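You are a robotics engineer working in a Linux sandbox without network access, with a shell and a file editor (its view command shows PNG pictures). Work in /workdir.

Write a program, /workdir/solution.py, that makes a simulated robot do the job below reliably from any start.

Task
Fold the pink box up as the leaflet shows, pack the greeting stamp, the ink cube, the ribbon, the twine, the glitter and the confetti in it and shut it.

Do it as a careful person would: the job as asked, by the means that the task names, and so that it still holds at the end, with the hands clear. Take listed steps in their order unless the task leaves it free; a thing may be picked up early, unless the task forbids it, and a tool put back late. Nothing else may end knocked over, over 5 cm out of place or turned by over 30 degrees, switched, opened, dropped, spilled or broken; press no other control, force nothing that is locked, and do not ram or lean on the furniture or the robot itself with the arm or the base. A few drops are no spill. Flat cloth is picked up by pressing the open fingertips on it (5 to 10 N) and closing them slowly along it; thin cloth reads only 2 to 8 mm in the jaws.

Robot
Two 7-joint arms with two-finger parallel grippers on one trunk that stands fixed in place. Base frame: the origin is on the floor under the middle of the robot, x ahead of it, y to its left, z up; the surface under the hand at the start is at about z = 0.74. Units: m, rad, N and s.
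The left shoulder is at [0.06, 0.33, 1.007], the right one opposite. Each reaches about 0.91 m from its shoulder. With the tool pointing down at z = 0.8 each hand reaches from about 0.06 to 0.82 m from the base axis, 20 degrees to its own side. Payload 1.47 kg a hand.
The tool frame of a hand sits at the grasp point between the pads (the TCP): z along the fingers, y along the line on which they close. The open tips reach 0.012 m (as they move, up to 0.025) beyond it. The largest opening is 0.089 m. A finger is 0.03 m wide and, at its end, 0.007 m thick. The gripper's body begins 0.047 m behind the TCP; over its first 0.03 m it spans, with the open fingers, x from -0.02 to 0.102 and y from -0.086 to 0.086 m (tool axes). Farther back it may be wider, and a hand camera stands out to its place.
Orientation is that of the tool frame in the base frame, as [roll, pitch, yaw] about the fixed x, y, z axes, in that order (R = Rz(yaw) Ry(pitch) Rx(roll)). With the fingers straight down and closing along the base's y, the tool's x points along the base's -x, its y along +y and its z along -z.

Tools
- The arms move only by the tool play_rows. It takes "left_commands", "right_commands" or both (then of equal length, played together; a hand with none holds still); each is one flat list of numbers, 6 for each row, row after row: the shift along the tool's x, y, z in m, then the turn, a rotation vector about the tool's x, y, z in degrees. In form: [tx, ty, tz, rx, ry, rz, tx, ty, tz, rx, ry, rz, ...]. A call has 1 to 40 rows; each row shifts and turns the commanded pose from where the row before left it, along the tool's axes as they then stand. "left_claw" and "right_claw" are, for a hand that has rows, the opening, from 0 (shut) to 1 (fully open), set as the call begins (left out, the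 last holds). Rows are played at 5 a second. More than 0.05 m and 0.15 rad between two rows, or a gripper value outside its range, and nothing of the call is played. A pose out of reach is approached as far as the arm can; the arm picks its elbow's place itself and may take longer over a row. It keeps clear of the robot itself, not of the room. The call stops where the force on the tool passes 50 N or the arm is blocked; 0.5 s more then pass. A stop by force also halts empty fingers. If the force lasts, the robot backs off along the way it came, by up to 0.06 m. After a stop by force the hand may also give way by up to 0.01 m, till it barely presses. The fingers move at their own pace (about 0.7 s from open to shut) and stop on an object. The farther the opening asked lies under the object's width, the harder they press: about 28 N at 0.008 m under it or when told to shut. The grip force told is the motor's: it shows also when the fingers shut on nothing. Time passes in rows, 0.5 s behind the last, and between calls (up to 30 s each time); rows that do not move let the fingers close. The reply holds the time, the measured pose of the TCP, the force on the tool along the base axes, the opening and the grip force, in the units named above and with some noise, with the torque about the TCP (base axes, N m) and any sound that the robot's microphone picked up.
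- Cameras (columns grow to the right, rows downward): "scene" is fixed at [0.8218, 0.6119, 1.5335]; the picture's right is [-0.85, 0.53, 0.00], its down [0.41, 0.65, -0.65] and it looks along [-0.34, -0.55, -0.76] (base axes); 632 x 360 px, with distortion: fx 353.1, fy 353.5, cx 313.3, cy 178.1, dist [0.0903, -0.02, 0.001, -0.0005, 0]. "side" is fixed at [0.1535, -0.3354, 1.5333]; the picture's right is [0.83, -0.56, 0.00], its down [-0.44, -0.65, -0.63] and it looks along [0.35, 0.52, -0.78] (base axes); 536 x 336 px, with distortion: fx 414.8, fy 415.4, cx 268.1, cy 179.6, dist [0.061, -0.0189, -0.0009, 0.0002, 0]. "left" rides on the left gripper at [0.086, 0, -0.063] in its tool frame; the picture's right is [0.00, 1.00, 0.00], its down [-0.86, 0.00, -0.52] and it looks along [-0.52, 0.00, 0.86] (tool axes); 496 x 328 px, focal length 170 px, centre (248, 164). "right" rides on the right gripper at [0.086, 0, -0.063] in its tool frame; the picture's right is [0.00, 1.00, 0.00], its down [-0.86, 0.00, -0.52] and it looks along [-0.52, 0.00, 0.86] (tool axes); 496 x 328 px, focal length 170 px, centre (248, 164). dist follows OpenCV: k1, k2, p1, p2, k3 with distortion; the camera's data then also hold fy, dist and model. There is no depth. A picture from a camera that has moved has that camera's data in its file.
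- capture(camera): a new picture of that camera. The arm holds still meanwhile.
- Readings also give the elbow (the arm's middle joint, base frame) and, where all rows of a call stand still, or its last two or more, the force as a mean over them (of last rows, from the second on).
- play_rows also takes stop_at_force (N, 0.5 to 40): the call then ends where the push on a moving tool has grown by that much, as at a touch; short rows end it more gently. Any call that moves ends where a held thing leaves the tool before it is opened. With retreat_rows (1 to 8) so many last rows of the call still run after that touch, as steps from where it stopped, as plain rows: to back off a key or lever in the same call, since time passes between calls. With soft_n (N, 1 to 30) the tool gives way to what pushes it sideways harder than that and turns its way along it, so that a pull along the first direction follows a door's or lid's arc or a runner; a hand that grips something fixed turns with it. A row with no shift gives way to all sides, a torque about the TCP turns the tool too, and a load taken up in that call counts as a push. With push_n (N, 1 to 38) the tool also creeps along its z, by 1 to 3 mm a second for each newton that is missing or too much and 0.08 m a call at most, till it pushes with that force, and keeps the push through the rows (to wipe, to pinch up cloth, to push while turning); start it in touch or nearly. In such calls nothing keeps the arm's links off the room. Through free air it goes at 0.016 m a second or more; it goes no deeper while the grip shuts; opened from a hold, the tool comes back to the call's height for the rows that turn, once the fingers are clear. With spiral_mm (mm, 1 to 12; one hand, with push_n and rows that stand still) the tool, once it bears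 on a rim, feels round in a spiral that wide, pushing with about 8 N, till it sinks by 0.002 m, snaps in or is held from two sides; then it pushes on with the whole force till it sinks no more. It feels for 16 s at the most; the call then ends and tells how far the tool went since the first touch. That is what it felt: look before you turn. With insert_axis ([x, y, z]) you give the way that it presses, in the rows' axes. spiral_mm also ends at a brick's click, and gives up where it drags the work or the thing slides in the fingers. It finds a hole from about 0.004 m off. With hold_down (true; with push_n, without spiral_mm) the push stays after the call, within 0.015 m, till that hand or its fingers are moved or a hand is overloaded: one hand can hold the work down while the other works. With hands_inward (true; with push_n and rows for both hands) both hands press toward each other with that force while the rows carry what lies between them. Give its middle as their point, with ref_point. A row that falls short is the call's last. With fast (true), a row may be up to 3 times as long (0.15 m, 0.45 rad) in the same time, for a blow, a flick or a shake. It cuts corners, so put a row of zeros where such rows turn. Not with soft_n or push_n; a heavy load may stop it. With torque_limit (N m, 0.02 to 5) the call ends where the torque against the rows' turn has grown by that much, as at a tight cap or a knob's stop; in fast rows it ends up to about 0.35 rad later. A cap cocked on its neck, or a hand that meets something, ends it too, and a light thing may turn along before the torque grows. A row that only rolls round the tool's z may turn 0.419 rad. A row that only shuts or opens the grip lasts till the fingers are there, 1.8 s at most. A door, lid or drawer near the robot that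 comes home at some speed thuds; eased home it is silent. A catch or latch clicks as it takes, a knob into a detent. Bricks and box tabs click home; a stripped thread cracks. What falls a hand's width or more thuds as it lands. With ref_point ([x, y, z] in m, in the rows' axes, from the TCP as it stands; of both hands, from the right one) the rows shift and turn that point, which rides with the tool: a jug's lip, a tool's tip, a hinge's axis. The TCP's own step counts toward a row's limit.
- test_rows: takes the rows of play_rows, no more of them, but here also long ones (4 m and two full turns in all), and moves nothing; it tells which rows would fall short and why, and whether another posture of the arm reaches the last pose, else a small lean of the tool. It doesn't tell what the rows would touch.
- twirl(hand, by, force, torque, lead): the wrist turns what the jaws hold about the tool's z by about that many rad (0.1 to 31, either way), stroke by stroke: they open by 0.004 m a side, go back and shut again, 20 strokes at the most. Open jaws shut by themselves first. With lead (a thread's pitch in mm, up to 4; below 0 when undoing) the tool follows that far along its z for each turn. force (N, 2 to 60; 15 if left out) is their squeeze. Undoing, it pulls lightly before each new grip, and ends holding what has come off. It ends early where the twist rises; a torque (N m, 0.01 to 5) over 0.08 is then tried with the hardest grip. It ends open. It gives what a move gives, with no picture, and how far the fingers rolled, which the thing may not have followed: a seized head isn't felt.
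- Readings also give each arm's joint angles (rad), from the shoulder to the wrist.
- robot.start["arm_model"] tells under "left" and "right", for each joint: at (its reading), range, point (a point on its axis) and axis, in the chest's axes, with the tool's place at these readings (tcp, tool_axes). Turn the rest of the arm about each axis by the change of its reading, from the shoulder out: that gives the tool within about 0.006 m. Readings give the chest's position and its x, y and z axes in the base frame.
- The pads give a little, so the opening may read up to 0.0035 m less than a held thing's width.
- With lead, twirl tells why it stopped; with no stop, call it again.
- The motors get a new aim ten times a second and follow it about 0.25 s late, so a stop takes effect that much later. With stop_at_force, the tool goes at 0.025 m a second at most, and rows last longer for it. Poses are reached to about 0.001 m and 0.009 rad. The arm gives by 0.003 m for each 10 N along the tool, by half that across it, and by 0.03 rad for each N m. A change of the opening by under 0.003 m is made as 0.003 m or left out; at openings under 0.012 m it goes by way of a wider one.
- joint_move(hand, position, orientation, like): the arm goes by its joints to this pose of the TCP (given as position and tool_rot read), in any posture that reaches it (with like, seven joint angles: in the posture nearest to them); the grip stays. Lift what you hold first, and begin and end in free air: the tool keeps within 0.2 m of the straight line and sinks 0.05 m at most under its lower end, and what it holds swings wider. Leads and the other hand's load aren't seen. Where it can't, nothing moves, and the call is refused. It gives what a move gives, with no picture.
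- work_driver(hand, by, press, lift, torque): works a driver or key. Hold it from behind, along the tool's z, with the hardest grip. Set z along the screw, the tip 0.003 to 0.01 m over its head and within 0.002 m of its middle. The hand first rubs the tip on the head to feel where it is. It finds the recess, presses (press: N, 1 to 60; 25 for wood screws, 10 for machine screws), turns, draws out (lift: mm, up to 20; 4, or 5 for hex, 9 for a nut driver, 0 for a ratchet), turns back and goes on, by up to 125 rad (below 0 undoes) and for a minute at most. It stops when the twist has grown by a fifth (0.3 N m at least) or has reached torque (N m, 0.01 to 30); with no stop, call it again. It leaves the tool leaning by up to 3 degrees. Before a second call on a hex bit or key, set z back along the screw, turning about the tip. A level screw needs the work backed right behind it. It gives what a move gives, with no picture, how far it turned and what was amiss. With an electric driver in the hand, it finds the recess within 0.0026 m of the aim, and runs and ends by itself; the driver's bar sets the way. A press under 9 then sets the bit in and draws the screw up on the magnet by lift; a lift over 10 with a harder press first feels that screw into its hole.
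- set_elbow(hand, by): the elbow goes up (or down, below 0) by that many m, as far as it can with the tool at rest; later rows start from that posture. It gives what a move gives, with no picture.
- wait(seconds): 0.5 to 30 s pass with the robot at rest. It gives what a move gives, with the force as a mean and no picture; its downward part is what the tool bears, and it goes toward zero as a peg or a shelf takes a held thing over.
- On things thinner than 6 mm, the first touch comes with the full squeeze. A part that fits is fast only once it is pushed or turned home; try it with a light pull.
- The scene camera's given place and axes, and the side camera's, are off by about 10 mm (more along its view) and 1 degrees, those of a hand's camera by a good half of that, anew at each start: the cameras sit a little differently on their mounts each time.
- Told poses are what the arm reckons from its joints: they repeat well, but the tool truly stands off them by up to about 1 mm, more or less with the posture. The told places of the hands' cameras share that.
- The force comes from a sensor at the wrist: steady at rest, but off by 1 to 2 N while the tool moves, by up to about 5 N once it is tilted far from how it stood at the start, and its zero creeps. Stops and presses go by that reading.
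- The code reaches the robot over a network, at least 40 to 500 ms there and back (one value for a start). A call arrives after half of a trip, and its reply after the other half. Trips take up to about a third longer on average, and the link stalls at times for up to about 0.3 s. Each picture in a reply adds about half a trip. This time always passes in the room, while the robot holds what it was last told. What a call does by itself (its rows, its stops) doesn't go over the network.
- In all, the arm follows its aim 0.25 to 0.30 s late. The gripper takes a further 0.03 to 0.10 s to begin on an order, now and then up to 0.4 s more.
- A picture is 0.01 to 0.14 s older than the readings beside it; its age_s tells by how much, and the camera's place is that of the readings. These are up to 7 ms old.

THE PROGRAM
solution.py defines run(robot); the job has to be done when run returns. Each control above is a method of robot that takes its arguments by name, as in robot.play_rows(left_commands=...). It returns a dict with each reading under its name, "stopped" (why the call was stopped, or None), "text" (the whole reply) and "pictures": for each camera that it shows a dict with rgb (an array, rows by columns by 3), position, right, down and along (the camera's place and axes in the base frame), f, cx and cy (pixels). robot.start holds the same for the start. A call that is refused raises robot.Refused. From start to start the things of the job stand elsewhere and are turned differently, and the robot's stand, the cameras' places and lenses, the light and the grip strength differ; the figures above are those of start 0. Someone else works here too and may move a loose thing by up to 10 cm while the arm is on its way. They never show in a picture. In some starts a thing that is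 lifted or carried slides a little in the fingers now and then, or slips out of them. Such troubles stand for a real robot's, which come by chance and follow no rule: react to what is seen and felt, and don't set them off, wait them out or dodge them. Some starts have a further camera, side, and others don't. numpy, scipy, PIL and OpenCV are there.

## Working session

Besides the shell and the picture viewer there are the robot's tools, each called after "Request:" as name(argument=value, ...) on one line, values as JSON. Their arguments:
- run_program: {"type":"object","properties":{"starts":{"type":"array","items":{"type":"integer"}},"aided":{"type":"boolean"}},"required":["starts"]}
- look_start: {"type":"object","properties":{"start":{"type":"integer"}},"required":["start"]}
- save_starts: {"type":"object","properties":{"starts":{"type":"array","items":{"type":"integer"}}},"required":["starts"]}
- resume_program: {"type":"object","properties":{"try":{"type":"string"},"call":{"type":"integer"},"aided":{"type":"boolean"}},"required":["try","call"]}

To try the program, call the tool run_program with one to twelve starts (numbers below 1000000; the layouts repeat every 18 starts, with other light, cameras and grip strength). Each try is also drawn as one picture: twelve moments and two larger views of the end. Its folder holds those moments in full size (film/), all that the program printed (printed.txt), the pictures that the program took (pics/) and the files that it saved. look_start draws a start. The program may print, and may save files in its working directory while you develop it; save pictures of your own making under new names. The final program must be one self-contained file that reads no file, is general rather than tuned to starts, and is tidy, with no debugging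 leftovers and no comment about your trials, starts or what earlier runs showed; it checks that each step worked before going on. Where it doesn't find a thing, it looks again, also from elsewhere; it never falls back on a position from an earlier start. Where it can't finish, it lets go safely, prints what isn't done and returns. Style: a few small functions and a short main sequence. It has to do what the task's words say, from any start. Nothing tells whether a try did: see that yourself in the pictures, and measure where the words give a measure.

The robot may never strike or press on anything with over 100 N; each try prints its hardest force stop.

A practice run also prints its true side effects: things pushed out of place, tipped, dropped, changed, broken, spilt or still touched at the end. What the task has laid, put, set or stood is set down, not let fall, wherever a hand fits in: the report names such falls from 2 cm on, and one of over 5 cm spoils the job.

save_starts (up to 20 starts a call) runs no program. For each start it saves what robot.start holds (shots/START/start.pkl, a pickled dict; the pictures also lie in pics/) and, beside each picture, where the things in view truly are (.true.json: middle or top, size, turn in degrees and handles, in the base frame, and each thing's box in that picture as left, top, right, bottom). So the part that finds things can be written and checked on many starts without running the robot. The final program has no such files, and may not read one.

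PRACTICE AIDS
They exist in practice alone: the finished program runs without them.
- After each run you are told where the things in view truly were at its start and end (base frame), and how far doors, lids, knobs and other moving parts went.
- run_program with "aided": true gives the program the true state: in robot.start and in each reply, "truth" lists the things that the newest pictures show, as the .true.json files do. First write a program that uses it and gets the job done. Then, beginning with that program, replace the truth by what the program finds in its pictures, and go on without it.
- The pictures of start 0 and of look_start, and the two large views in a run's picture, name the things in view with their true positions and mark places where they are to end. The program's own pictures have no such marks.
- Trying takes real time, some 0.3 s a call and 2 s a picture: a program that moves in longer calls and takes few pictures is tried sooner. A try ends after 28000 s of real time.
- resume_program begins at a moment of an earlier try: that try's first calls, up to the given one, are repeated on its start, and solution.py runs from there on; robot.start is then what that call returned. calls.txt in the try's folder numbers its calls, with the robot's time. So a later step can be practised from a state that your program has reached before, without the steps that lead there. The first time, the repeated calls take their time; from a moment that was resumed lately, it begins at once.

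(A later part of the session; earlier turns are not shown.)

```bash
cd /workdir; cat lib2.py f3.py
```

```text
import numpy as np, cv2
from scipy.spatial.transform import Rotation as Ro
np.set_printoptions(precision=1,suppress=True,linewidth=200)
def rot(axis,deg): 
    a=np.asarray(axis,float); return Ro.from_rotvec(a/np.linalg.norm(a)*np.radians(deg)).as_matrix()
X,Y,Z=np.eye(3)
def sind(a): return np.sin(np.radians(a))
def cosd(a): return np.cos(np.radians(a))
def tool(cam=-90,lean=0,to=0):
    "box frame: camera side heading cam, wrist leaning by lean toward heading to"
    return rot([-sind(to),cosd(to),0],lean)@rot(Z,cam)@np.diag([1.,-1,-1])
def tiplen(w): return 12+np.sqrt(55**2-(35.465-(88.8-w)/2)**2)-42.04
def at(pt,R,w=0,side=None,dx=0):
    "TCP pose that puts a fingertip (pad edge; the finger toward direction side) at pt"
    sg=0 if side is None else np.sign(R[:,1]@np.asarray(side,float))
    return (np.asarray(pt,float)-R@np.array([dx,sg*w/2,tiplen(w)]),R)
HAND={-1:'left',1:'right'}
SHOULDER={'left':np.array([60,330,1007.]),'right':np.array([60,-330,1007.])}
LOG=open('log.txt','w')
def log(*a): print(*a,file=LOG,flush=True)
class Abort(Exception): pass
class Bot:
    def __init__(s,robot,n=0):
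        s.r=robot; s.last=robot.start; s.n=n; s.mock=getattr(robot.__class__,'mock',False)
        if 'left_position' not in s.last: s.last=robot.wait(seconds=0.5); s.n+=1
        s.o=np.zeros(3); s.B=np.eye(3); s.T={}; s.ang={}
        s.cmd={h:s.world(h) for h in ('left','right')}; s.tr()
    def frame(s,x,y,yaw,z=0.74): s.o=np.array([x,y,z])*1000; s.B=rot(Z,yaw)
    def refit(s):
        t=s.T['pink box']; a=t['yaw']; c=np.array(t['centre'])*1000; es=[]
        for n,k in (('left side',180),('right side',0),('front wall',-90),('back wall',90)):
            if 'pink box '+n in s.now:
                d=np.array(s.T['pink box '+n]['pivot'])*1000-c; es.append((np.degrees(np.arctan2(d[1],d[0]))-k-a+180)%360-180)
        s.frame(c[0]/1000,c[1]/1000,a+np.clip(np.mean(es or [0]),-0.5,0.5))
    def world(s,h): return np.array(s.last[h+'_position'])*1000,Ro.from_euler('xyz',s.last[h+'_tool_rot']).as_matrix()
    def loc(s,pr): return s.B.T@(pr[0]-s.o),s.B.T@pr[1]
    def pose(s,h): return s.loc(s.world(h))
    def aim(s,h): return s.loc(s.cmd[h])
    def width(s,h): return s.last[h+'_grip_width']*1000
    def force(s,h): return s.B.T@np.array(s.last[h+'_force'])
    def expand(s,h,poses,step,turn):
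        p,R=s.aim(h); out=[]; v=np.zeros(3)
        if isinstance(poses,tuple): poses=[poses]
        for q,Q in poses:
            q=p if q is None else np.asarray(q,float); Q=R if Q is None else Q; w=Ro.from_matrix(R.T@Q).as_rotvec()
            n=max(1,int(np.ceil(max(np.linalg.norm(q-p)/step,np.linalg.norm(w)/turn)-1e-6)))
            if np.linalg.norm(v)>14 and v@(q-p)<0.7*np.linalg.norm(v)*np.linalg.norm(q-p): out.append((p,R))
            v=(q-p)/n
            out+=[(p+(q-p)*i/n,R@Ro.from_rotvec(w*i/n).as_matrix()) for i in range(1,n+1)]
            p,R=q,Q
        return out
    def play(s,paths,claws={},**kw):
        n=max(len(v) for v in paths.values())
        paths={h:v+[v[-1]]*(n-len(v)) for h,v in paths.items()}
        for i in range(0,n,40):
            a={}
            for h,v in paths.items():
                p,R=s.aim(h); rows=[]
                for q,Q in v[i:i+40]:
                    rows+=list(R.T@(q-p)/1000)+list(np.degrees(Ro.from_matrix(R.T@Q).as_rotvec())); p,R=q,Q
                a[h+'_commands']=[float(x) for x in rows]
                if claws.get(h) is not None: a[h+'_claw']=float(np.clip(claws[h]/88.8,0,1))
                s.cmd[h]=(s.o+s.B@p,s.B@R)
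            s.last=s.r.play_rows(**a,**kw); s.n+=1
            if s.last['stopped'] or 'soft_n' in kw:
                for h in paths: s.cmd[h]=s.world(h)
            if s.last['stopped']: break
        for h in paths: s.tell(h,*paths[h][-1])
        for h in paths:
            if np.linalg.norm(s.pose(h)[0]-s.aim(h)[0])>28 or 'passed its limit' in str(s.last['stopped']):
                s.joints(); s.look('scene'); s.look(h); raise Abort()
        return s.last
    def go(s,h,poses,w=None,step=45,turn=0.145,**kw):
        return s.play({h:s.expand(h,poses,step,turn)},{h:w},**kw)
    def both(s,poses,w={},step=45,turn=0.145,**kw):
        return s.play({h:s.expand(h,v,step,turn) for h,v in poses.items()},w,**kw)
    def rel(s,h,d,w=None,n=1,**kw):
        p,R=s.aim(h)
        return s.play({h:[(p+np.array(d)*(i+1)/n,R) for i in range(n)]},{h:w},**kw)
    def jump(s,h,pose,like):
        p,R=s.o+s.B@pose[0],s.B@pose[1]
        s.last=s.r.joint_move(hand=h,position=[float(v) for v in p/1000],orientation=[float(v) for v in Ro.from_matrix(R).as_euler('xyz')],like=like); s.n+=1
        s.cmd[h]=s.world(h); s.tell(h,*pose); s.joints()
    def joints(s): log('   q',[np.round(s.last[h+'_joint angles'],1).tolist() for h in s.cmd])
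    def tr(s,r=None):
        r=r or s.last; o=[]; s.now=set()
        for t in sorted(r.get('truth',[]),key=lambda t:t['name']):
            s.T[t['name']]=t; s.now.add(t['name'])
            if 'now' in t:
                k=''.join(w[0] for w in t['name'].split()[2:]); s.ang[k]=t['now']
                if abs(t['now'])>1: o.append('%s=%.0f'%(k,t['now']))
            if t['name']=='pink box': o.append('[%.0f %.0f %.0f|%.0f %s]'%(*(s.B.T@(np.array(t['centre'])*1000-s.o)),t['yaw'],t['tilt'] or ''))
        return ' '.join(o)
    def tell(s,h,q,Q):
        p,R=s.pose(h)
        extra=[l[:150] for l in s.last['text'].split('\n') if l and not l.startswith(('left_','right_','chest','time_s','stops so far')) and 'allow a turn' not in l and 'changed by as much' not in l]
        a=np.degrees(np.linalg.norm(Ro.from_matrix(R.T@Q).as_rotvec())); f=lambda v:','.join('%.0f'%x for x in v)
        log(f"{s.n}",h[0].upper(),f(p+R[:,2]*tiplen(s.width(h))),('e'+f(p-q) if np.linalg.norm(p-q)>2 else '')+(' a%.0f'%a if a>2 else ''),'F'+f(s.force(h)),'w%.0f'%s.width(h),s.tr(),'STOP' if s.last['stopped'] else '',' | '.join(extra))
    def look(s,cam='scene'):
        r=s.r.capture(camera=cam); s.n+=1; log(s.n,'LOOK',cam,s.tr(r))
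        return r['pictures'][cam]
def hold(b,h,pt,R,f=28):
    "press shut fingers on the card at pt"
    p=np.array([pt[0],pt[1],0.])
    b.go(h,[at(p+[0,0,80],R),at(p+[0,0,14],R)],w=0)
    b.go(h,at(p+[0,0,-4],R),stop_at_force=3,step=3)
    d=b.B.T@(SHOULDER[h]-b.world(h)[0]); d[2]=0; r=np.linalg.norm(d)
    b.rel(h,d/r*(2+6*r/650)*f/28+[0,0,-f*0.45],n=3)
    b.rel(h,[0,0,0],n=3,push_n=f,hold_down=True,insert_axis=[float(v) for v in R.T@-Z])
    b.refit()
def unhold(b,h,up=80):
    b.cmd[h]=b.world(h)
    b.rel(h,[0,0,25],n=2); b.cmd[h]=b.world(h)
    p,R=b.aim(h); b.go(h,(p+[0,0,up-10],R)); b.refit()
def press(b,h,pt=None,f=28):
    s=1 if h=='right' else -1
    hold(b,h,pt or (s*50,0),tool(90-90*s,16,90-90*s),f)
def bite(b,h,edge,n,R,W,force):
    edge=np.array([edge[0],edge[1],0.]); P=lambda d,z: at(edge+n*d+Z*z,R,W,n)
    b.go(h,[P(7,70),P(7,12),P(7,6)],w=W); b.go(h,P(7,-4),stop_at_force=2,step=2)
    z0=b.pose(h)[0][2]-P(7,0)[0][2]-1.0
    d=-force/1.7
    b.go(h,[P(7,z0),P(d,z0)],step=4)
    F=n@b.force(h)
    if not b.mock: d-=np.clip((force+1-F)/1.7,-2,3)
    log('z0 %.1f F %.1f d %.1f'%(z0,F,d))
    return d,z0
def dwell(b,t): b.last=b.r.wait(seconds=t); b.n+=1; log(b.n,'wait',b.tr())
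def side(b,s):
    h=HAND[s]; out=90-90*s
    R=tool(90,4,out); W=62
    P=lambda x,z: at([s*x,0,z],R,W,s*X)
    d,z0=bite(b,h,(s*149,0),s*X,R,W,12); r=47.5+d
    arc=lambda a,r: P(101.5+r*cosd(a),z0+r*sind(a)+3*min(a/8,1))
    b.go(h,[arc(a,r) for a in (0,2,4,6,9,12,16,20,25,30,36,42,50,60)])
    b.go(h,[P(112,34),P(101.5,32),P(90,33),P(80,33),P(72,31)],step=12)
    dwell(b,2)
    b.go(h,[P(100,40),P(125,44),P(135,80)],step=15)
class Hem:
    def __init__(s,b,h,hinge,u,n,R,r,half=1.5):
        s.__dict__.update(b=b,h=h,hinge=np.array(hinge,float),u=u,n=n,R=R,r=r,half=half); s.W=r+2*half+8
        k=R[:,0]@u; s.dx=-15*np.sign(k) if abs(k)>0.1 else 0
    def corner(s,a):
        return s.hinge+s.r*(cosd(a)*s.u+sind(a)*s.n)-s.half*(cosd(a)*s.n-sind(a)*s.u)-7*s.n*np.clip((100-a)/20,0,1)
    def P(s,a,W=None): return at(s.corner(a),s.R,s.W if W is None else W,s.n,s.dx)
    def gap(s,a): return (s.corner(a)-s.hinge)@s.n+s.half
    def sweep(s,a0,a1): s.b.go(s.h,[s.P(a) for a in np.linspace(a0,a1,int(abs(a1-a0)/12)+2)],w=s.W)
    def squeeze(s,angles):
        for a in angles: s.b.go(s.h,[s.P(a,s.gap(a))]*2,w=s.gap(a))
    def release(s):
        s.squeeze([150]); s.sweep(125,80)
def ear(b,s,e,top=172):
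    h=HAND[s]; m=Hem(b,h,(s*101.5,e*63.3,8),e*Y,-s*X,tool(90),38)
    p,R=m.P(-42); b.go(h,[(p+70*Z,R),(p,R)],w=m.W)
    if top>125: m.sweep(-42,125); m.squeeze([142,158,top]); m.release()
    else: m.sweep(-42,top); m.sweep(top,30)
    b.rel(h,[0,0,70],n=2)
def about(pose,pt,axis,a):
    Q=rot(axis,a); pt=np.array(pt,float); return pt+Q@(pose[0]-pt),Q@pose[1]
def tip_forward(b):
    R=tool(90,22,90); S={'left':-1,'right':1}; G={h:at([s*101.5,-3,14],R,3) for h,s in S.items()}
    b.both({h:[(G[h][0]+[4*s,0,70],R),(G[h][0]+[4*s,0,0],R)] for h,s in S.items()},w={h:36 for h in S})
    b.both({h:[G[h]]*2 for h in S},w={h:12 for h in S})
    b.go('left',(G['left'][0]-12*Z,R),stop_at_force=2,step=1.5)
    G['left']=(G['left'][0]*[1,1,0]+Z*b.pose('left')[0][2],R)
    b.both({h:[G[h]]*3 for h in S},w={h:0 for h in S})
    def grip(h,flare,pitch,up=3):
        p,Q=about(about(G[h],(S[h]*101.5,0,1.5),Y,S[h]*flare),(0,-66.6,1.5),X,pitch); return p+Z*up,Q
    way=[(0,0),(7,0),(14,0),(21,3),(28,7)]+[(28,a) for a in (14,21,28,35,42)]+[(25,49),(21,55),(14,55),(7,55),(0,55)]+[(0,a) for a in (49,42,35,28,21,14,7)]+[(0,0,0)]
    b.both({h:[grip(h,*w) for w in way] for h in S})
    b.rel('right',[0,0,0],n=2,w=40); b.rel('right',[0,0,80],n=2)
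    b.rel('left',[0,0,-12],n=3)
    b.rel('left',[0,0,0],n=3,push_n=28,hold_down=True,insert_axis=[float(v) for v in R.T@-Z]); b.refit()
def front(b,x=15):
    h='right'; T=lambda lam: rot(X,lam)@tool(0,2,0)
    push=lambda y,z: at([x,y-7,z],T(15))
    def fold(a):
        lam=np.interp(a,[80,120],[15,0]); r=np.interp(a,[70,110],[32,38]); t=np.clip(a-12,0,97)
        k=1.5+7*abs(cosd(a+lam)); return at([x,-65+6.6*sind(t)+r*sind(a)-k*cosd(a),48+6.6*cosd(t)+r*cosd(a)+k*sind(a)],T(lam))
    b.go(h,[push(-180,90),push(-180,8)],w=0)
    b.go(h,[push(-164,8),push(-140,36),push(-120,56),push(-95,76),fold(0)],step=12)
    b.go(h,[fold(a) for a in range(0,101,10)])
    b.go(h,[fold(a) for a in range(110,131,10)])
    b.go(h,[fold(a) for a in range(140,161,10)]); dwell(b,2); b.look('right')
    b.go(h,[fold(a) for a in range(140,39,-20)]+[push(-90,100)]); b.refit()
    def pincer(zo,lam,W,y=-68.1): return at([x,y,zo],T(lam),W,-Y)
    b.go(h,[pincer(55,25,48,-125),pincer(46,25,48,-108)],w=48); b.look('right')
    b.go(h,[pincer(38,24,48,-95),pincer(35,22,48,-80)],step=6)
    b.go(h,[pincer(33,20,48)],step=6); b.look('right')
    b.go(h,[pincer(25,12,48)],step=4,turn=0.07)
    b.go(h,[pincer(15,5,45)],w=45,step=4,turn=0.07); b.look('right')
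    b.go(h,[pincer(7,0,37)],w=37,step=4)
    b.go(h,[pincer(4.5,0,26)]*2,w=26)
    b.go(h,[pincer(4.5,0,9.6)]*4,w=0); b.look('right')
    b.rel(h,[0,0,0],n=2,w=30); b.rel(h,[0,0,90],n=3); b.look(h)
def back(b):
    b.refit(); EDGE=(0,-68,0); H=(0,66.6,1.5)
    g=at([0,-63.3,14],tool(180),9)
    b.go('left',[(g[0]+70*Z,g[1]),g],w=35); b.go('left',[g]*3,w=0)
    tray=lambda pose,k: (lambda q:(q[0]+50*k*Z,q[1]))(about(pose,EDGE,X,18*k))
    up=at([77,66.6,1.5+190-66.6],tool(180,72,0),3)
    lid=lambda beta,k,d=0: tray(about((up[0]-d*up[1][:,2],up[1]),H,X,beta-90),k)
    b.go('right',[at([200,60,150],tool(90,20,0)),lid(0,1,90)],w=50)
    b.go('left',[tray(g,k) for k in (.3,.6,1)])
    b.look('right')
    b.go('right',lid(0,1)); b.go('right',[lid(0,1)]*3,w=0)
    t=np.linspace(0,1,13)[1:]
    b.play({'right':[lid(90*k,1-k) for k in t],'left':[tray(g,1-k) for k in t]})
    b.look('scene'); b.joints()
    b.rel('left',[0,0,0],n=2,w=30); b.go('left',[(g[0]+[0,0,70],g[1]),at([-20,-30,250],tool(180,10,180))])
    m=Hem(b,'left',(-5,66.6,171.5),Z,-Y,tool(180,10,180),28)
    p,R=m.P(-35); b.go('left',[(p+[0,0,45],R),(p,R)],w=m.W)
    m.sweep(-35,60); m.sweep(60,125); m.squeeze([142,158,174]); dwell(b,2); m.release(); b.rel('left',[0,0,50],n=2)
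    b.look('scene')
    b.go('left',[at([-50,-60,230],tool(180,16,180))],w=0)
    press(b,'left',(-50,-25))
    b.go('right',[up]*2,w=50); b.go('right',lid(90,0,85))
    wing(b,1)
    unhold(b,'left'); b.look('scene')
def wing(b,s):
    h=HAND[s]; m=Hem(b,h,(s*97.5,66.6,86),s*X,-Y,tool(90+90*s,72,90-90*s),24)
    p,R=m.P(0); b.go(h,[(p+[s*60,95,0],R),(p+[0,95,-4],R)],w=m.W)
    b.go(h,[(p+[0,30,0],R),(p+[0,8,0],R)],step=15)
    m.sweep(-10,30); m.sweep(30,60); m.sweep(60,125); m.squeeze([142,158,172]); dwell(b,2); m.release(); b.rel(h,[s*60,0,10],n=2)
def wing2(b):
    b.both({'right':[at([170,-25,150],tool(180,30,0)),at([150,-25,150],tool(90,16,0)),at([50,-25,120],tool(0,16,0))],
            'left':[at([-170,-25,150],tool(90,16,180)),at([-190,60,150],tool(0,40,180))]})
    press(b,'right',(50,-25)); wing(b,-1); unhold(b,'right'); b.look('scene')
```

```bash
cd /workdir; cat f4.py f5.py f6.py d1.py; cat show.py mock.py lg.sh; ls runs | tail -22
```

```text
def wall_grip(b,h='left',x=-30,tau=25,cam=0):
    R=tool(cam,tau,180); g=at([x-14,-63.3,9],R,9,None,-15 if cam==0 else 15)
    return g
def stand_up(b,dx,dy):
    h='left'; g=wall_grip(b); R=g[1]
    b.go(h,[(g[0]-70*R[:,2],R),g],w=35); b.go(h,[g]*3,w=0)
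    d=np.array([dx,dy,0.]); P=lambda a,up=2: (lambda q:(q[0]+d+up*Z,q[1]))(about(g,(0,66.6,0),X,-a))
    b.go(h,[(g[0]+2*Z,R),P(0)],step=20)
    b.go(h,[P(a) for a in range(8,49,8)]); b.joints()
    b.go(h,[P(a) for a in range(56,89,8)]); b.joints(); dwell(b,3); b.look('scene')
    b.go(h,[P(a,1) for a in range(80,47,-8)]); b.go(h,[P(48,1)]*2,w=35)
    p,R=P(48); b.go(h,(p-70*R[:,2],R)); b.look('scene'); b.joints()
def run(robot):
    b=Bot(robot,103)
    try:
        b.refit()
        b.go('left',at([-170,-60,170],tool(180,8,180)))
        unhold(b,'right'); b.go('right',at([160,-60,170],tool(0)))
        b.jump('left',at([-100,-63,150],tool(0,25,180)),[-0.3,-0.3,0.2,2.2,0.1,1.1,-1.6])
        stand_up(b,0,-65)
    except Abort: log('ABORT')
def refit_lid(b):
    T=b.T; p=np.array(T['pink box back wall']['pivot'])*1000; a=T['pink box']['yaw']
    if 'pink box left side' in b.now and 'pink box right side' in b.now:
        d=np.array(T['pink box right side']['pivot'])-T['pink box left side']['pivot']; a=np.degrees(np.arctan2(d[1],d[0]))
    c=p-rot(Z,a)@[0,66.6,0]; b.frame(c[0]/1000,c[1]/1000,a); log('lid frame',c,a)
def hold2(b,h,pt,R,f=28):
    p=np.array([*pt,0.][:3]); low=lambda k,d: -d*np.sign(R[2,k])*R[:,k]*(abs(R[2,k])>0.02)
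    P=lambda z: at(p+[0,0,z]-low(0,15)-low(1,7),R)
    b.go(h,[P(80),P(14),P(8)],w=0)
    b.go(h,P(-4),stop_at_force=3,step=1.5)
    d=b.B.T@(SHOULDER[h]-b.world(h)[0]); d[2]=0; r=np.linalg.norm(d)
    b.rel(h,d/r*(2+6*r/650)*f/28+[0,0,-f*0.45],n=3)
    b.rel(h,[0,0,0],n=3,push_n=f,hold_down=True,insert_axis=[float(v) for v in R.T@-Z])
def hem_flat(b,h,H,u,L,R,force,top=178,shift=np.zeros(3)):
    H=np.array([H[0],H[1],0.]); dx=15*np.sign(-R[2,0]) if abs(R[2,0])>0.02 else 0
    P=lambda r,z,k=0: at(H+u*r+Z*z+k*shift+7*R[:,1]*np.sign(R[:,1]@u),R,0,None,dx)
    b.go(h,[P(L+7,70),P(L+7,12),P(L+7,6)],w=0); b.go(h,P(L+7,-4),stop_at_force=2,step=1.5)
    z0=b.pose(h)[0][2]-P(L+7,0)[0][2]-1.0; d=-force/1.7
    b.go(h,[P(L+7,z0),P(L+d,z0)],step=4); F=u@b.force(h)
    if not b.mock: d-=np.clip((force+1-F)/1.7,-2,3)
    r=L+d; log('z0 %.1f F %.1f d %.1f'%(z0,F,d))
    b.go(h,[P(r*cosd(a),z0+r*sind(a)+3*min(a/8,1)) for a in (0,2,4,6,9,12,16,20,25,30,36,42,48)])
    b.go(h,[P(r*cosd(48)-3,19),P(8,19),P(0,21),P(0,21,1)],step=5)
    r=27; Q=lambda a: P(r*cosd(a)+1.5*sind(a),1.5+r*sind(a)-1.5*cosd(a),1)
    b.go(h,[Q(a) for a in np.linspace(100,top,int((top-100)/9)+2)])
    if top>170: b.rel(h,[0,0,-3],n=2)
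    dwell(b,3)
    b.go(h,[Q(a) for a in np.linspace(top,50,8)]); b.rel(h,u*15+70*Z,n=2)
def lower(b,a0=39):
    h='left'; g=wall_grip(b); P=lambda a,up=0: (lambda q:(q[0]+up*Z,q[1]))(about(g,(0,66.6,0),X,-a))
    p,R=P(a0); b.go(h,[(p-80*R[:,2],R),(p,R)],w=40); b.go(h,[(p,R)]*3,w=0)
    b.go(h,[P(a) for a in np.linspace(a0,0,7)]); b.go(h,[g]*2,w=35); b.go(h,(g[0]-70*g[1][:,2],g[1])); b.refit()
def lid_pt(f,s,d=0):
    "(y,z) of the point s along the lid and d inside it, lid at f degrees"
    return np.array([66.6-s*sind(f)-d*cosd(f),48.6+s*cosd(f)-d*sind(f)])
def flap_pt(f,t,r):
    return lid_pt(f,122.9+r*cosd(t)+1.5*sind(t),r*sind(t)-1.5*cosd(t))
def close(b):
    RR=rot(X,25)@tool(270); F=lambda y,z,x=0: at([x,y,z],RR,0,None,-15)
    b.go('right',[F(-75,130),F(-75,40),F(-68.5,40)],w=0)
    h='left'; W=69
    def E(y,z,lean): Q=rot(X,-lean); return at(np.array([0,y,z])+7*Q@Y,Q@tool(180),W,-Y)
    A=lambda be,d=0: (lambda l: E(68.1+171*cosd(be)+d-22*sind(l),171*sind(be)-22*cosd(l),l))(np.interp(be,[40,90],[15,35]))
    B=lambda f: E(*lid_pt(f,np.interp(f,[0,60],[100,72]),-1.5),np.interp(f,[0,40,68],[35,35,26]))
    b.go(h,[(A(39,25)[0]+110*Z,A(39)[1]),A(39,25)],w=W); b.joints()
    b.go(h,[A(be) for be in range(40,91,5)]); b.look('scene')
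    b.go(h,[B(f) for f in range(15,41,5)])
    b.go(h,[B(f) for f in (45,50,55,60,64,68)]); b.look('scene'); b.joints()
    f=68; G=lambda t,r,up=0: F(*(flap_pt(f,t,r)+[0,up]))
    b.go('right',[F(-100,45),F(-100,95),G(45,28)])
    for ts in ((50,55,60,65,70),(75,80,85,90),(95,100,105,110)):
        b.go('right',[G(t,28-(t-45)/20) for t in ts])
    b.look('right')
    b.rel(h,[0,0,-10],n=3); b.look('right')
    b.rel('right',[0,-25,10],n=3)
    b.rel(h,[0,0,-10],n=3); b.rel(h,[0,0,-8],n=3); b.look('right'); dwell(b,3)
    b.rel(h,[0,5,20],n=4); b.rel(h,[0,10,70],n=2); dwell(b,10); b.look('right'); b.look('scene')
def carry(b,A,B,n,target):
    "A: left contact, B: right contact, n: from B to A (box frame); target (dx,dy,dyaw) about (0,45)"
    b.refit(); n=np.array(n,float); cam=np.degrees(np.arctan2(n[1],n[0]))-90; R=tool(cam)
    C={'left':(np.array([*A,0.]),n),'right':(np.array([*B,0.]),-n)}
    P=lambda h,d,z: at(C[h][0]+C[h][1]*(d+7)+Z*z,R,0)
    b.both({h:[P(h,10,70),P(h,10,12),P(h,10,6)] for h in C},w={h:0 for h in C})
    z={}
    for h in C:
        b.go(h,P(h,10,-4),stop_at_force=2,step=1.5); z[h]=b.pose(h)[0][2]-P(h,10,0)[0][2]-0.7
    b.both({h:[P(h,10,z[h]),P(h,-2.5,z[h])] for h in C},step=5)
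    k=int(max(abs(target[2])/4,np.hypot(*target[:2])/15))+1
    def mv(p,t): q=about(p,(0,45,0),Z,target[2]*t); return q[0]+np.array([target[0],target[1],0])*t,q[1]
    b.play({h:[mv(P(h,-2.5,z[h]),(i+1)/k) for i in range(k)] for h in C})
    b.both({h:[mv(P(h,10,z[h]+2),1),mv(P(h,10,70),1)] for h in C})
    log('want',mv((np.zeros(3),R),1)[0],target[2]); b.joints()
def main2(b):
    b.refit()
    b.jump('left',at([-160,0,150],tool(90)),[-0.5,-0.3,0.4,2.2,0.1,1.1,0])
    b.jump('right',at([160,0,150],tool(90)),[-0.3,0.7,1.0,1.8,-0.6,1.2,1.0])
    carry(b,(-149,0),(149,0),-X,(-90,-20,45))
    b.refit()
    b.both({'left':at([0,290,90],tool(0)),'right':at([0,-180,90],tool(0))})
    carry(b,(0,275),(0,-165),Y,(0,0,85))
def run(robot):
    b=Bot(robot)
    try: (main if abs(robot.start['left_position'][0]-KEY)<1e-3 else main2)(b)
    except Abort: log('ABORT')
import sys,glob,cv2,numpy as np
run=sorted(glob.glob('runs/*'+(sys.argv[1] if sys.argv[1]!='-' else '')+'*'))[-1]
fs=[f for f in sorted(glob.glob(run+'/pics/*.png'))]
sel=sys.argv[2] if len(sys.argv)>2 else '4:'
cols=int(sys.argv[3]) if len(sys.argv)>3 else 3
sc=float(sys.argv[4]) if len(sys.argv)>4 else 1
if ':' in sel: fs=fs[slice(*[int(x) if x else None for x in sel.split(':')])]
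else: fs=[fs[int(x)] for x in sel.split(',')]
W,H=int(496*sc),int(328*sc); ims=[]
for f in fs:
    im=cv2.imread(f)
    if 'left' in f or 'right' in f: im=im[::-1,::-1]
    im=cv2.resize(im,(W,H),interpolation=cv2.INTER_AREA if sc<=1 else cv2.INTER_CUBIC)
    g=(0.42/np.clip(im.mean()/255,0.15,0.42)); im=np.clip(im*g,0,255).astype(np.uint8)
    cv2.putText(im,f.split('/')[-1][:-4],(3,14),0,0.5,(0,255,0),1); ims.append(im)
while len(ims)%cols: ims.append(np.zeros((H,W,3),np.uint8))
cv2.imwrite('v/a.png',np.vstack([np.hstack(ims[i:i+cols]) for i in range(0,len(ims),cols)]))
print(run,len(fs))
"""Dry run: ideal motion, hand-hand clearance, rough IK."""
import numpy as np, pickle, json, glob, sys, runpy
from scipy.spatial.transform import Rotation as Ro
def tiplen(w): return 12+np.sqrt(55**2-(35.465-(88.8-w)/2)**2)-42.04
def hand_boxes(w):
    L=tiplen(w); B=[]
    for s in (1,-1):
        B.append(((0,s*(w/2+3.5),L-12),(15,3.5,12))); B.append(((0,s*(w/2+6),L-34),(15,6,10)))
        B.append(((0,s*(w/2+14),L-49),(17,14,7))); B.append(((0,s*(w/2+22),L-68),(19,20,12)))
    B+= [((0,0,-85),(22,max(52,w/2+28),18)),((0,0,-120),(38,50,35)),((0,0,-215),(48,48,65)),((88,0,-66),(17,22,18)),((55,0,-95),(25,6,18))]
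    return np.array([b[0] for b in B],float),np.array([b[1] for b in B],float)
G=np.array([[a,b,c] for a in(-1,0,1) for b in (-1,0,1) for c in (-1,0,1)])
def hand_pts(p,R,w):
    c,h=hand_boxes(w); return p+(c[:,None]+G*h[:,None]).reshape(-1,3)@R.T
def hand_dist(P,p,R,w):
    c,h=hand_boxes(w); q=np.abs(((P-p)@R)[:,None]-c)-h
    return (np.linalg.norm(np.maximum(q,0),axis=2)+np.minimum(q.max(2),0)).min()
class Arm:
    def __init__(s,m,chest):
        s.q0=np.array(m['at']); s.q=s.q0.copy(); s.pt=np.array(m['point'])+chest; s.ax=np.array(m['axis']); s.ax/=np.linalg.norm(s.ax,axis=1)[:,None]
        s.tcp=np.array(m['tcp'])+chest; s.R=np.array(m['tool_axes']).T; s.rng=np.array(m['range'])
    def fk(s,q):
        R=np.eye(3); t=np.zeros(3); P=[];A=[]
        for i in range(7):
            p=R@s.pt[i]+t; a=R@s.ax[i]; P.append(p); A.append(a)
            Q=Ro.from_rotvec(a*(q[i]-s.q0[i])).as_matrix(); R=Q@R; t=Q@(t-p)+p
        return R@s.tcp+t,R@s.R,np.array(P),np.array(A)
    def jac(s,q):
        p,R,P,A=s.fk(q); return np.vstack([np.cross(A,p-P).T,A.T])
    def ik(s,p,R,n=12):
        for it in range(n):
            x,Q,P,A=s.fk(s.q); e=np.r_[p-x,0.2*Ro.from_matrix(R@Q.T).as_rotvec()]
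            if np.linalg.norm(e)<3e-4 and it>0: break
            J=np.vstack([np.cross(A,x-P).T,0.2*A.T]); Ji=J.T@np.linalg.inv(J@J.T+(1e-4+e@e)*np.eye(6))
            mid=s.rng.mean(1); u=(s.q-mid)/(s.rng[:,1]-mid)
            up=np.zeros(7)
            s.q=np.clip(s.q+Ji@e+(np.eye(7)-Ji@J)@(-0.3*u**9),s.rng[:,0],s.rng[:,1])
        return np.linalg.norm(e)*1000
class Mock:
    class Refused(Exception): pass
    mock=True
    def __init__(s,n):
        s.start=pickle.load(open(f'shots/{n}/start.pkl','rb'))
        s.truth=list({t['name']:t for f in glob.glob(f'shots/{n}/pics/*.true.json') for t in json.load(open(f))['things']}.values())
        s.start['truth']=s.truth; s.t=0; s.n=0
        s.P={h:(np.array(s.start[h+'_position']),Ro.from_euler('xyz',s.start[h+'_tool_rot']).as_matrix()) for h in('left','right')}
        s.w={'left':88.8,'right':88.8}; s.arm={h:Arm(s.start['arm_model'][h],np.array(s.start['chest position'])) for h in s.P}
    def reply(s,stopped=None):
        r={'time_s':s.t,'stopped':stopped,'text':'','truth':s.truth,'pictures':s.start['pictures']}
        for h,(p,R) in s.P.items():
            r.update({h+'_position':list(p),h+'_tool_rot':list(Ro.from_matrix(R).as_euler('xyz')),h+'_force':[0,0,0],h+'_torque':[0,0,0],h+'_grip_width':s.w[h]/1000,h+'_finger_force':0,h+'_joint angles':list(s.arm[h].q)})
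        return r
    def play_rows(s,**k):
        s.n+=1
        rows={h:np.reshape(k[h+'_commands'],(-1,6)) for h in s.P if h+'_commands' in k}; n=len(next(iter(rows.values()))); assert n<=40
        for h in rows:
            if h+'_claw' in k: s.w[h]=88.8*k[h+'_claw']
            assert np.linalg.norm(rows[h][:,:3],axis=1).max()<=0.05 and np.radians(np.linalg.norm(rows[h][:,3:],axis=1).max())<=0.15
        md=1e9; me=0; stop=None; mz=1e9
        for i in range(n):
            for h in rows:
                p,R=s.P[h]; p=p+R@rows[h][i,:3]; R=R@Ro.from_rotvec(np.radians(rows[h][i,3:])).as_matrix()
                pts=hand_pts(p*1000,R,s.w[h]); z=pts[:,2].min()-740
                if 'stop_at_force' in k and z<0: p=p-[0,0,z/1000]; stop='force'; z=0
                mz=min(mz,pts[((pts-p*1000)@R)[:,2]<-25][:,2].min()-740)
                s.P[h]=(p,R); me=max(me,s.arm[h].ik(p,R))
            (p,R),(q,Q)=s.P['left'],s.P['right']
            md=min(md,hand_dist(hand_pts(p*1000,R,s.w['left']),q*1000,Q,s.w['right']),hand_dist(hand_pts(q*1000,Q,s.w['right']),p*1000,R,s.w['left']))
            s.t+=0.2
            if stop: break
        s.t+=0.75
        if md<15 or me>2 or mz<8: print(f'   !! call {s.n}: hands {md:.0f} ik {me:.0f} bodyz {mz:.0f}',[(h,s.arm[h].q.round(1).tolist()) for h in rows] if me>2 else '')
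        return s.reply(stop)
    def joint_move(s,hand,position,orientation,like):
        s.n+=1; s.t+=4; R=Ro.from_euler('xyz',orientation).as_matrix(); s.P[hand]=(np.array(position),R); s.arm[hand].q=np.array(like,float)
        e=s.arm[hand].ik(np.array(position),R,60); print('   joint_move',hand,s.arm[hand].q.round(1),'err %.0f'%e); return s.reply()
    def capture(s,camera): s.n+=1; return s.reply()
    def wait(s,seconds): s.n+=1; s.t+=seconds; return s.reply()
    def test_rows(s,**k): return {'text':'every row is in reach'}
if __name__=='__main__':
    m=Mock(int(sys.argv[1])); runpy.run_path(sys.argv[2] if len(sys.argv)>2 else 'solution.py')['run'](m); print('sim time',m.t,'calls',m.n)
#!/bin/bash
# lg.sh START [from-call]
sed -E "s/ (fw=(89|90)|[lr]s=8[89]|[lr][fb]e=(8[89]|9[012])|wt=8[01]|iw=(98|99|100))//g" $(ls -d runs/*start$1|tail -1)/log.txt | sed 's/\[0 0 1|-8. \]//; s/  */ /g; s/-0\([, ]\)/0\1/g' | awk -v n=${2:-0} '{if($1+0>=n && $1 ~ /^[0-9]+$/) p=1; if(p) print}'
024_start22
025_start22
026_start22
027_start22
028_start22
029_start22
030_start22
031_start22
032_start22
033_start22
034_start22
035_start22
036_start22
037_start0
037_start1
037_start2
037_start3
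037_start4
037_start5
037_start6
037_start7
037_start8
```

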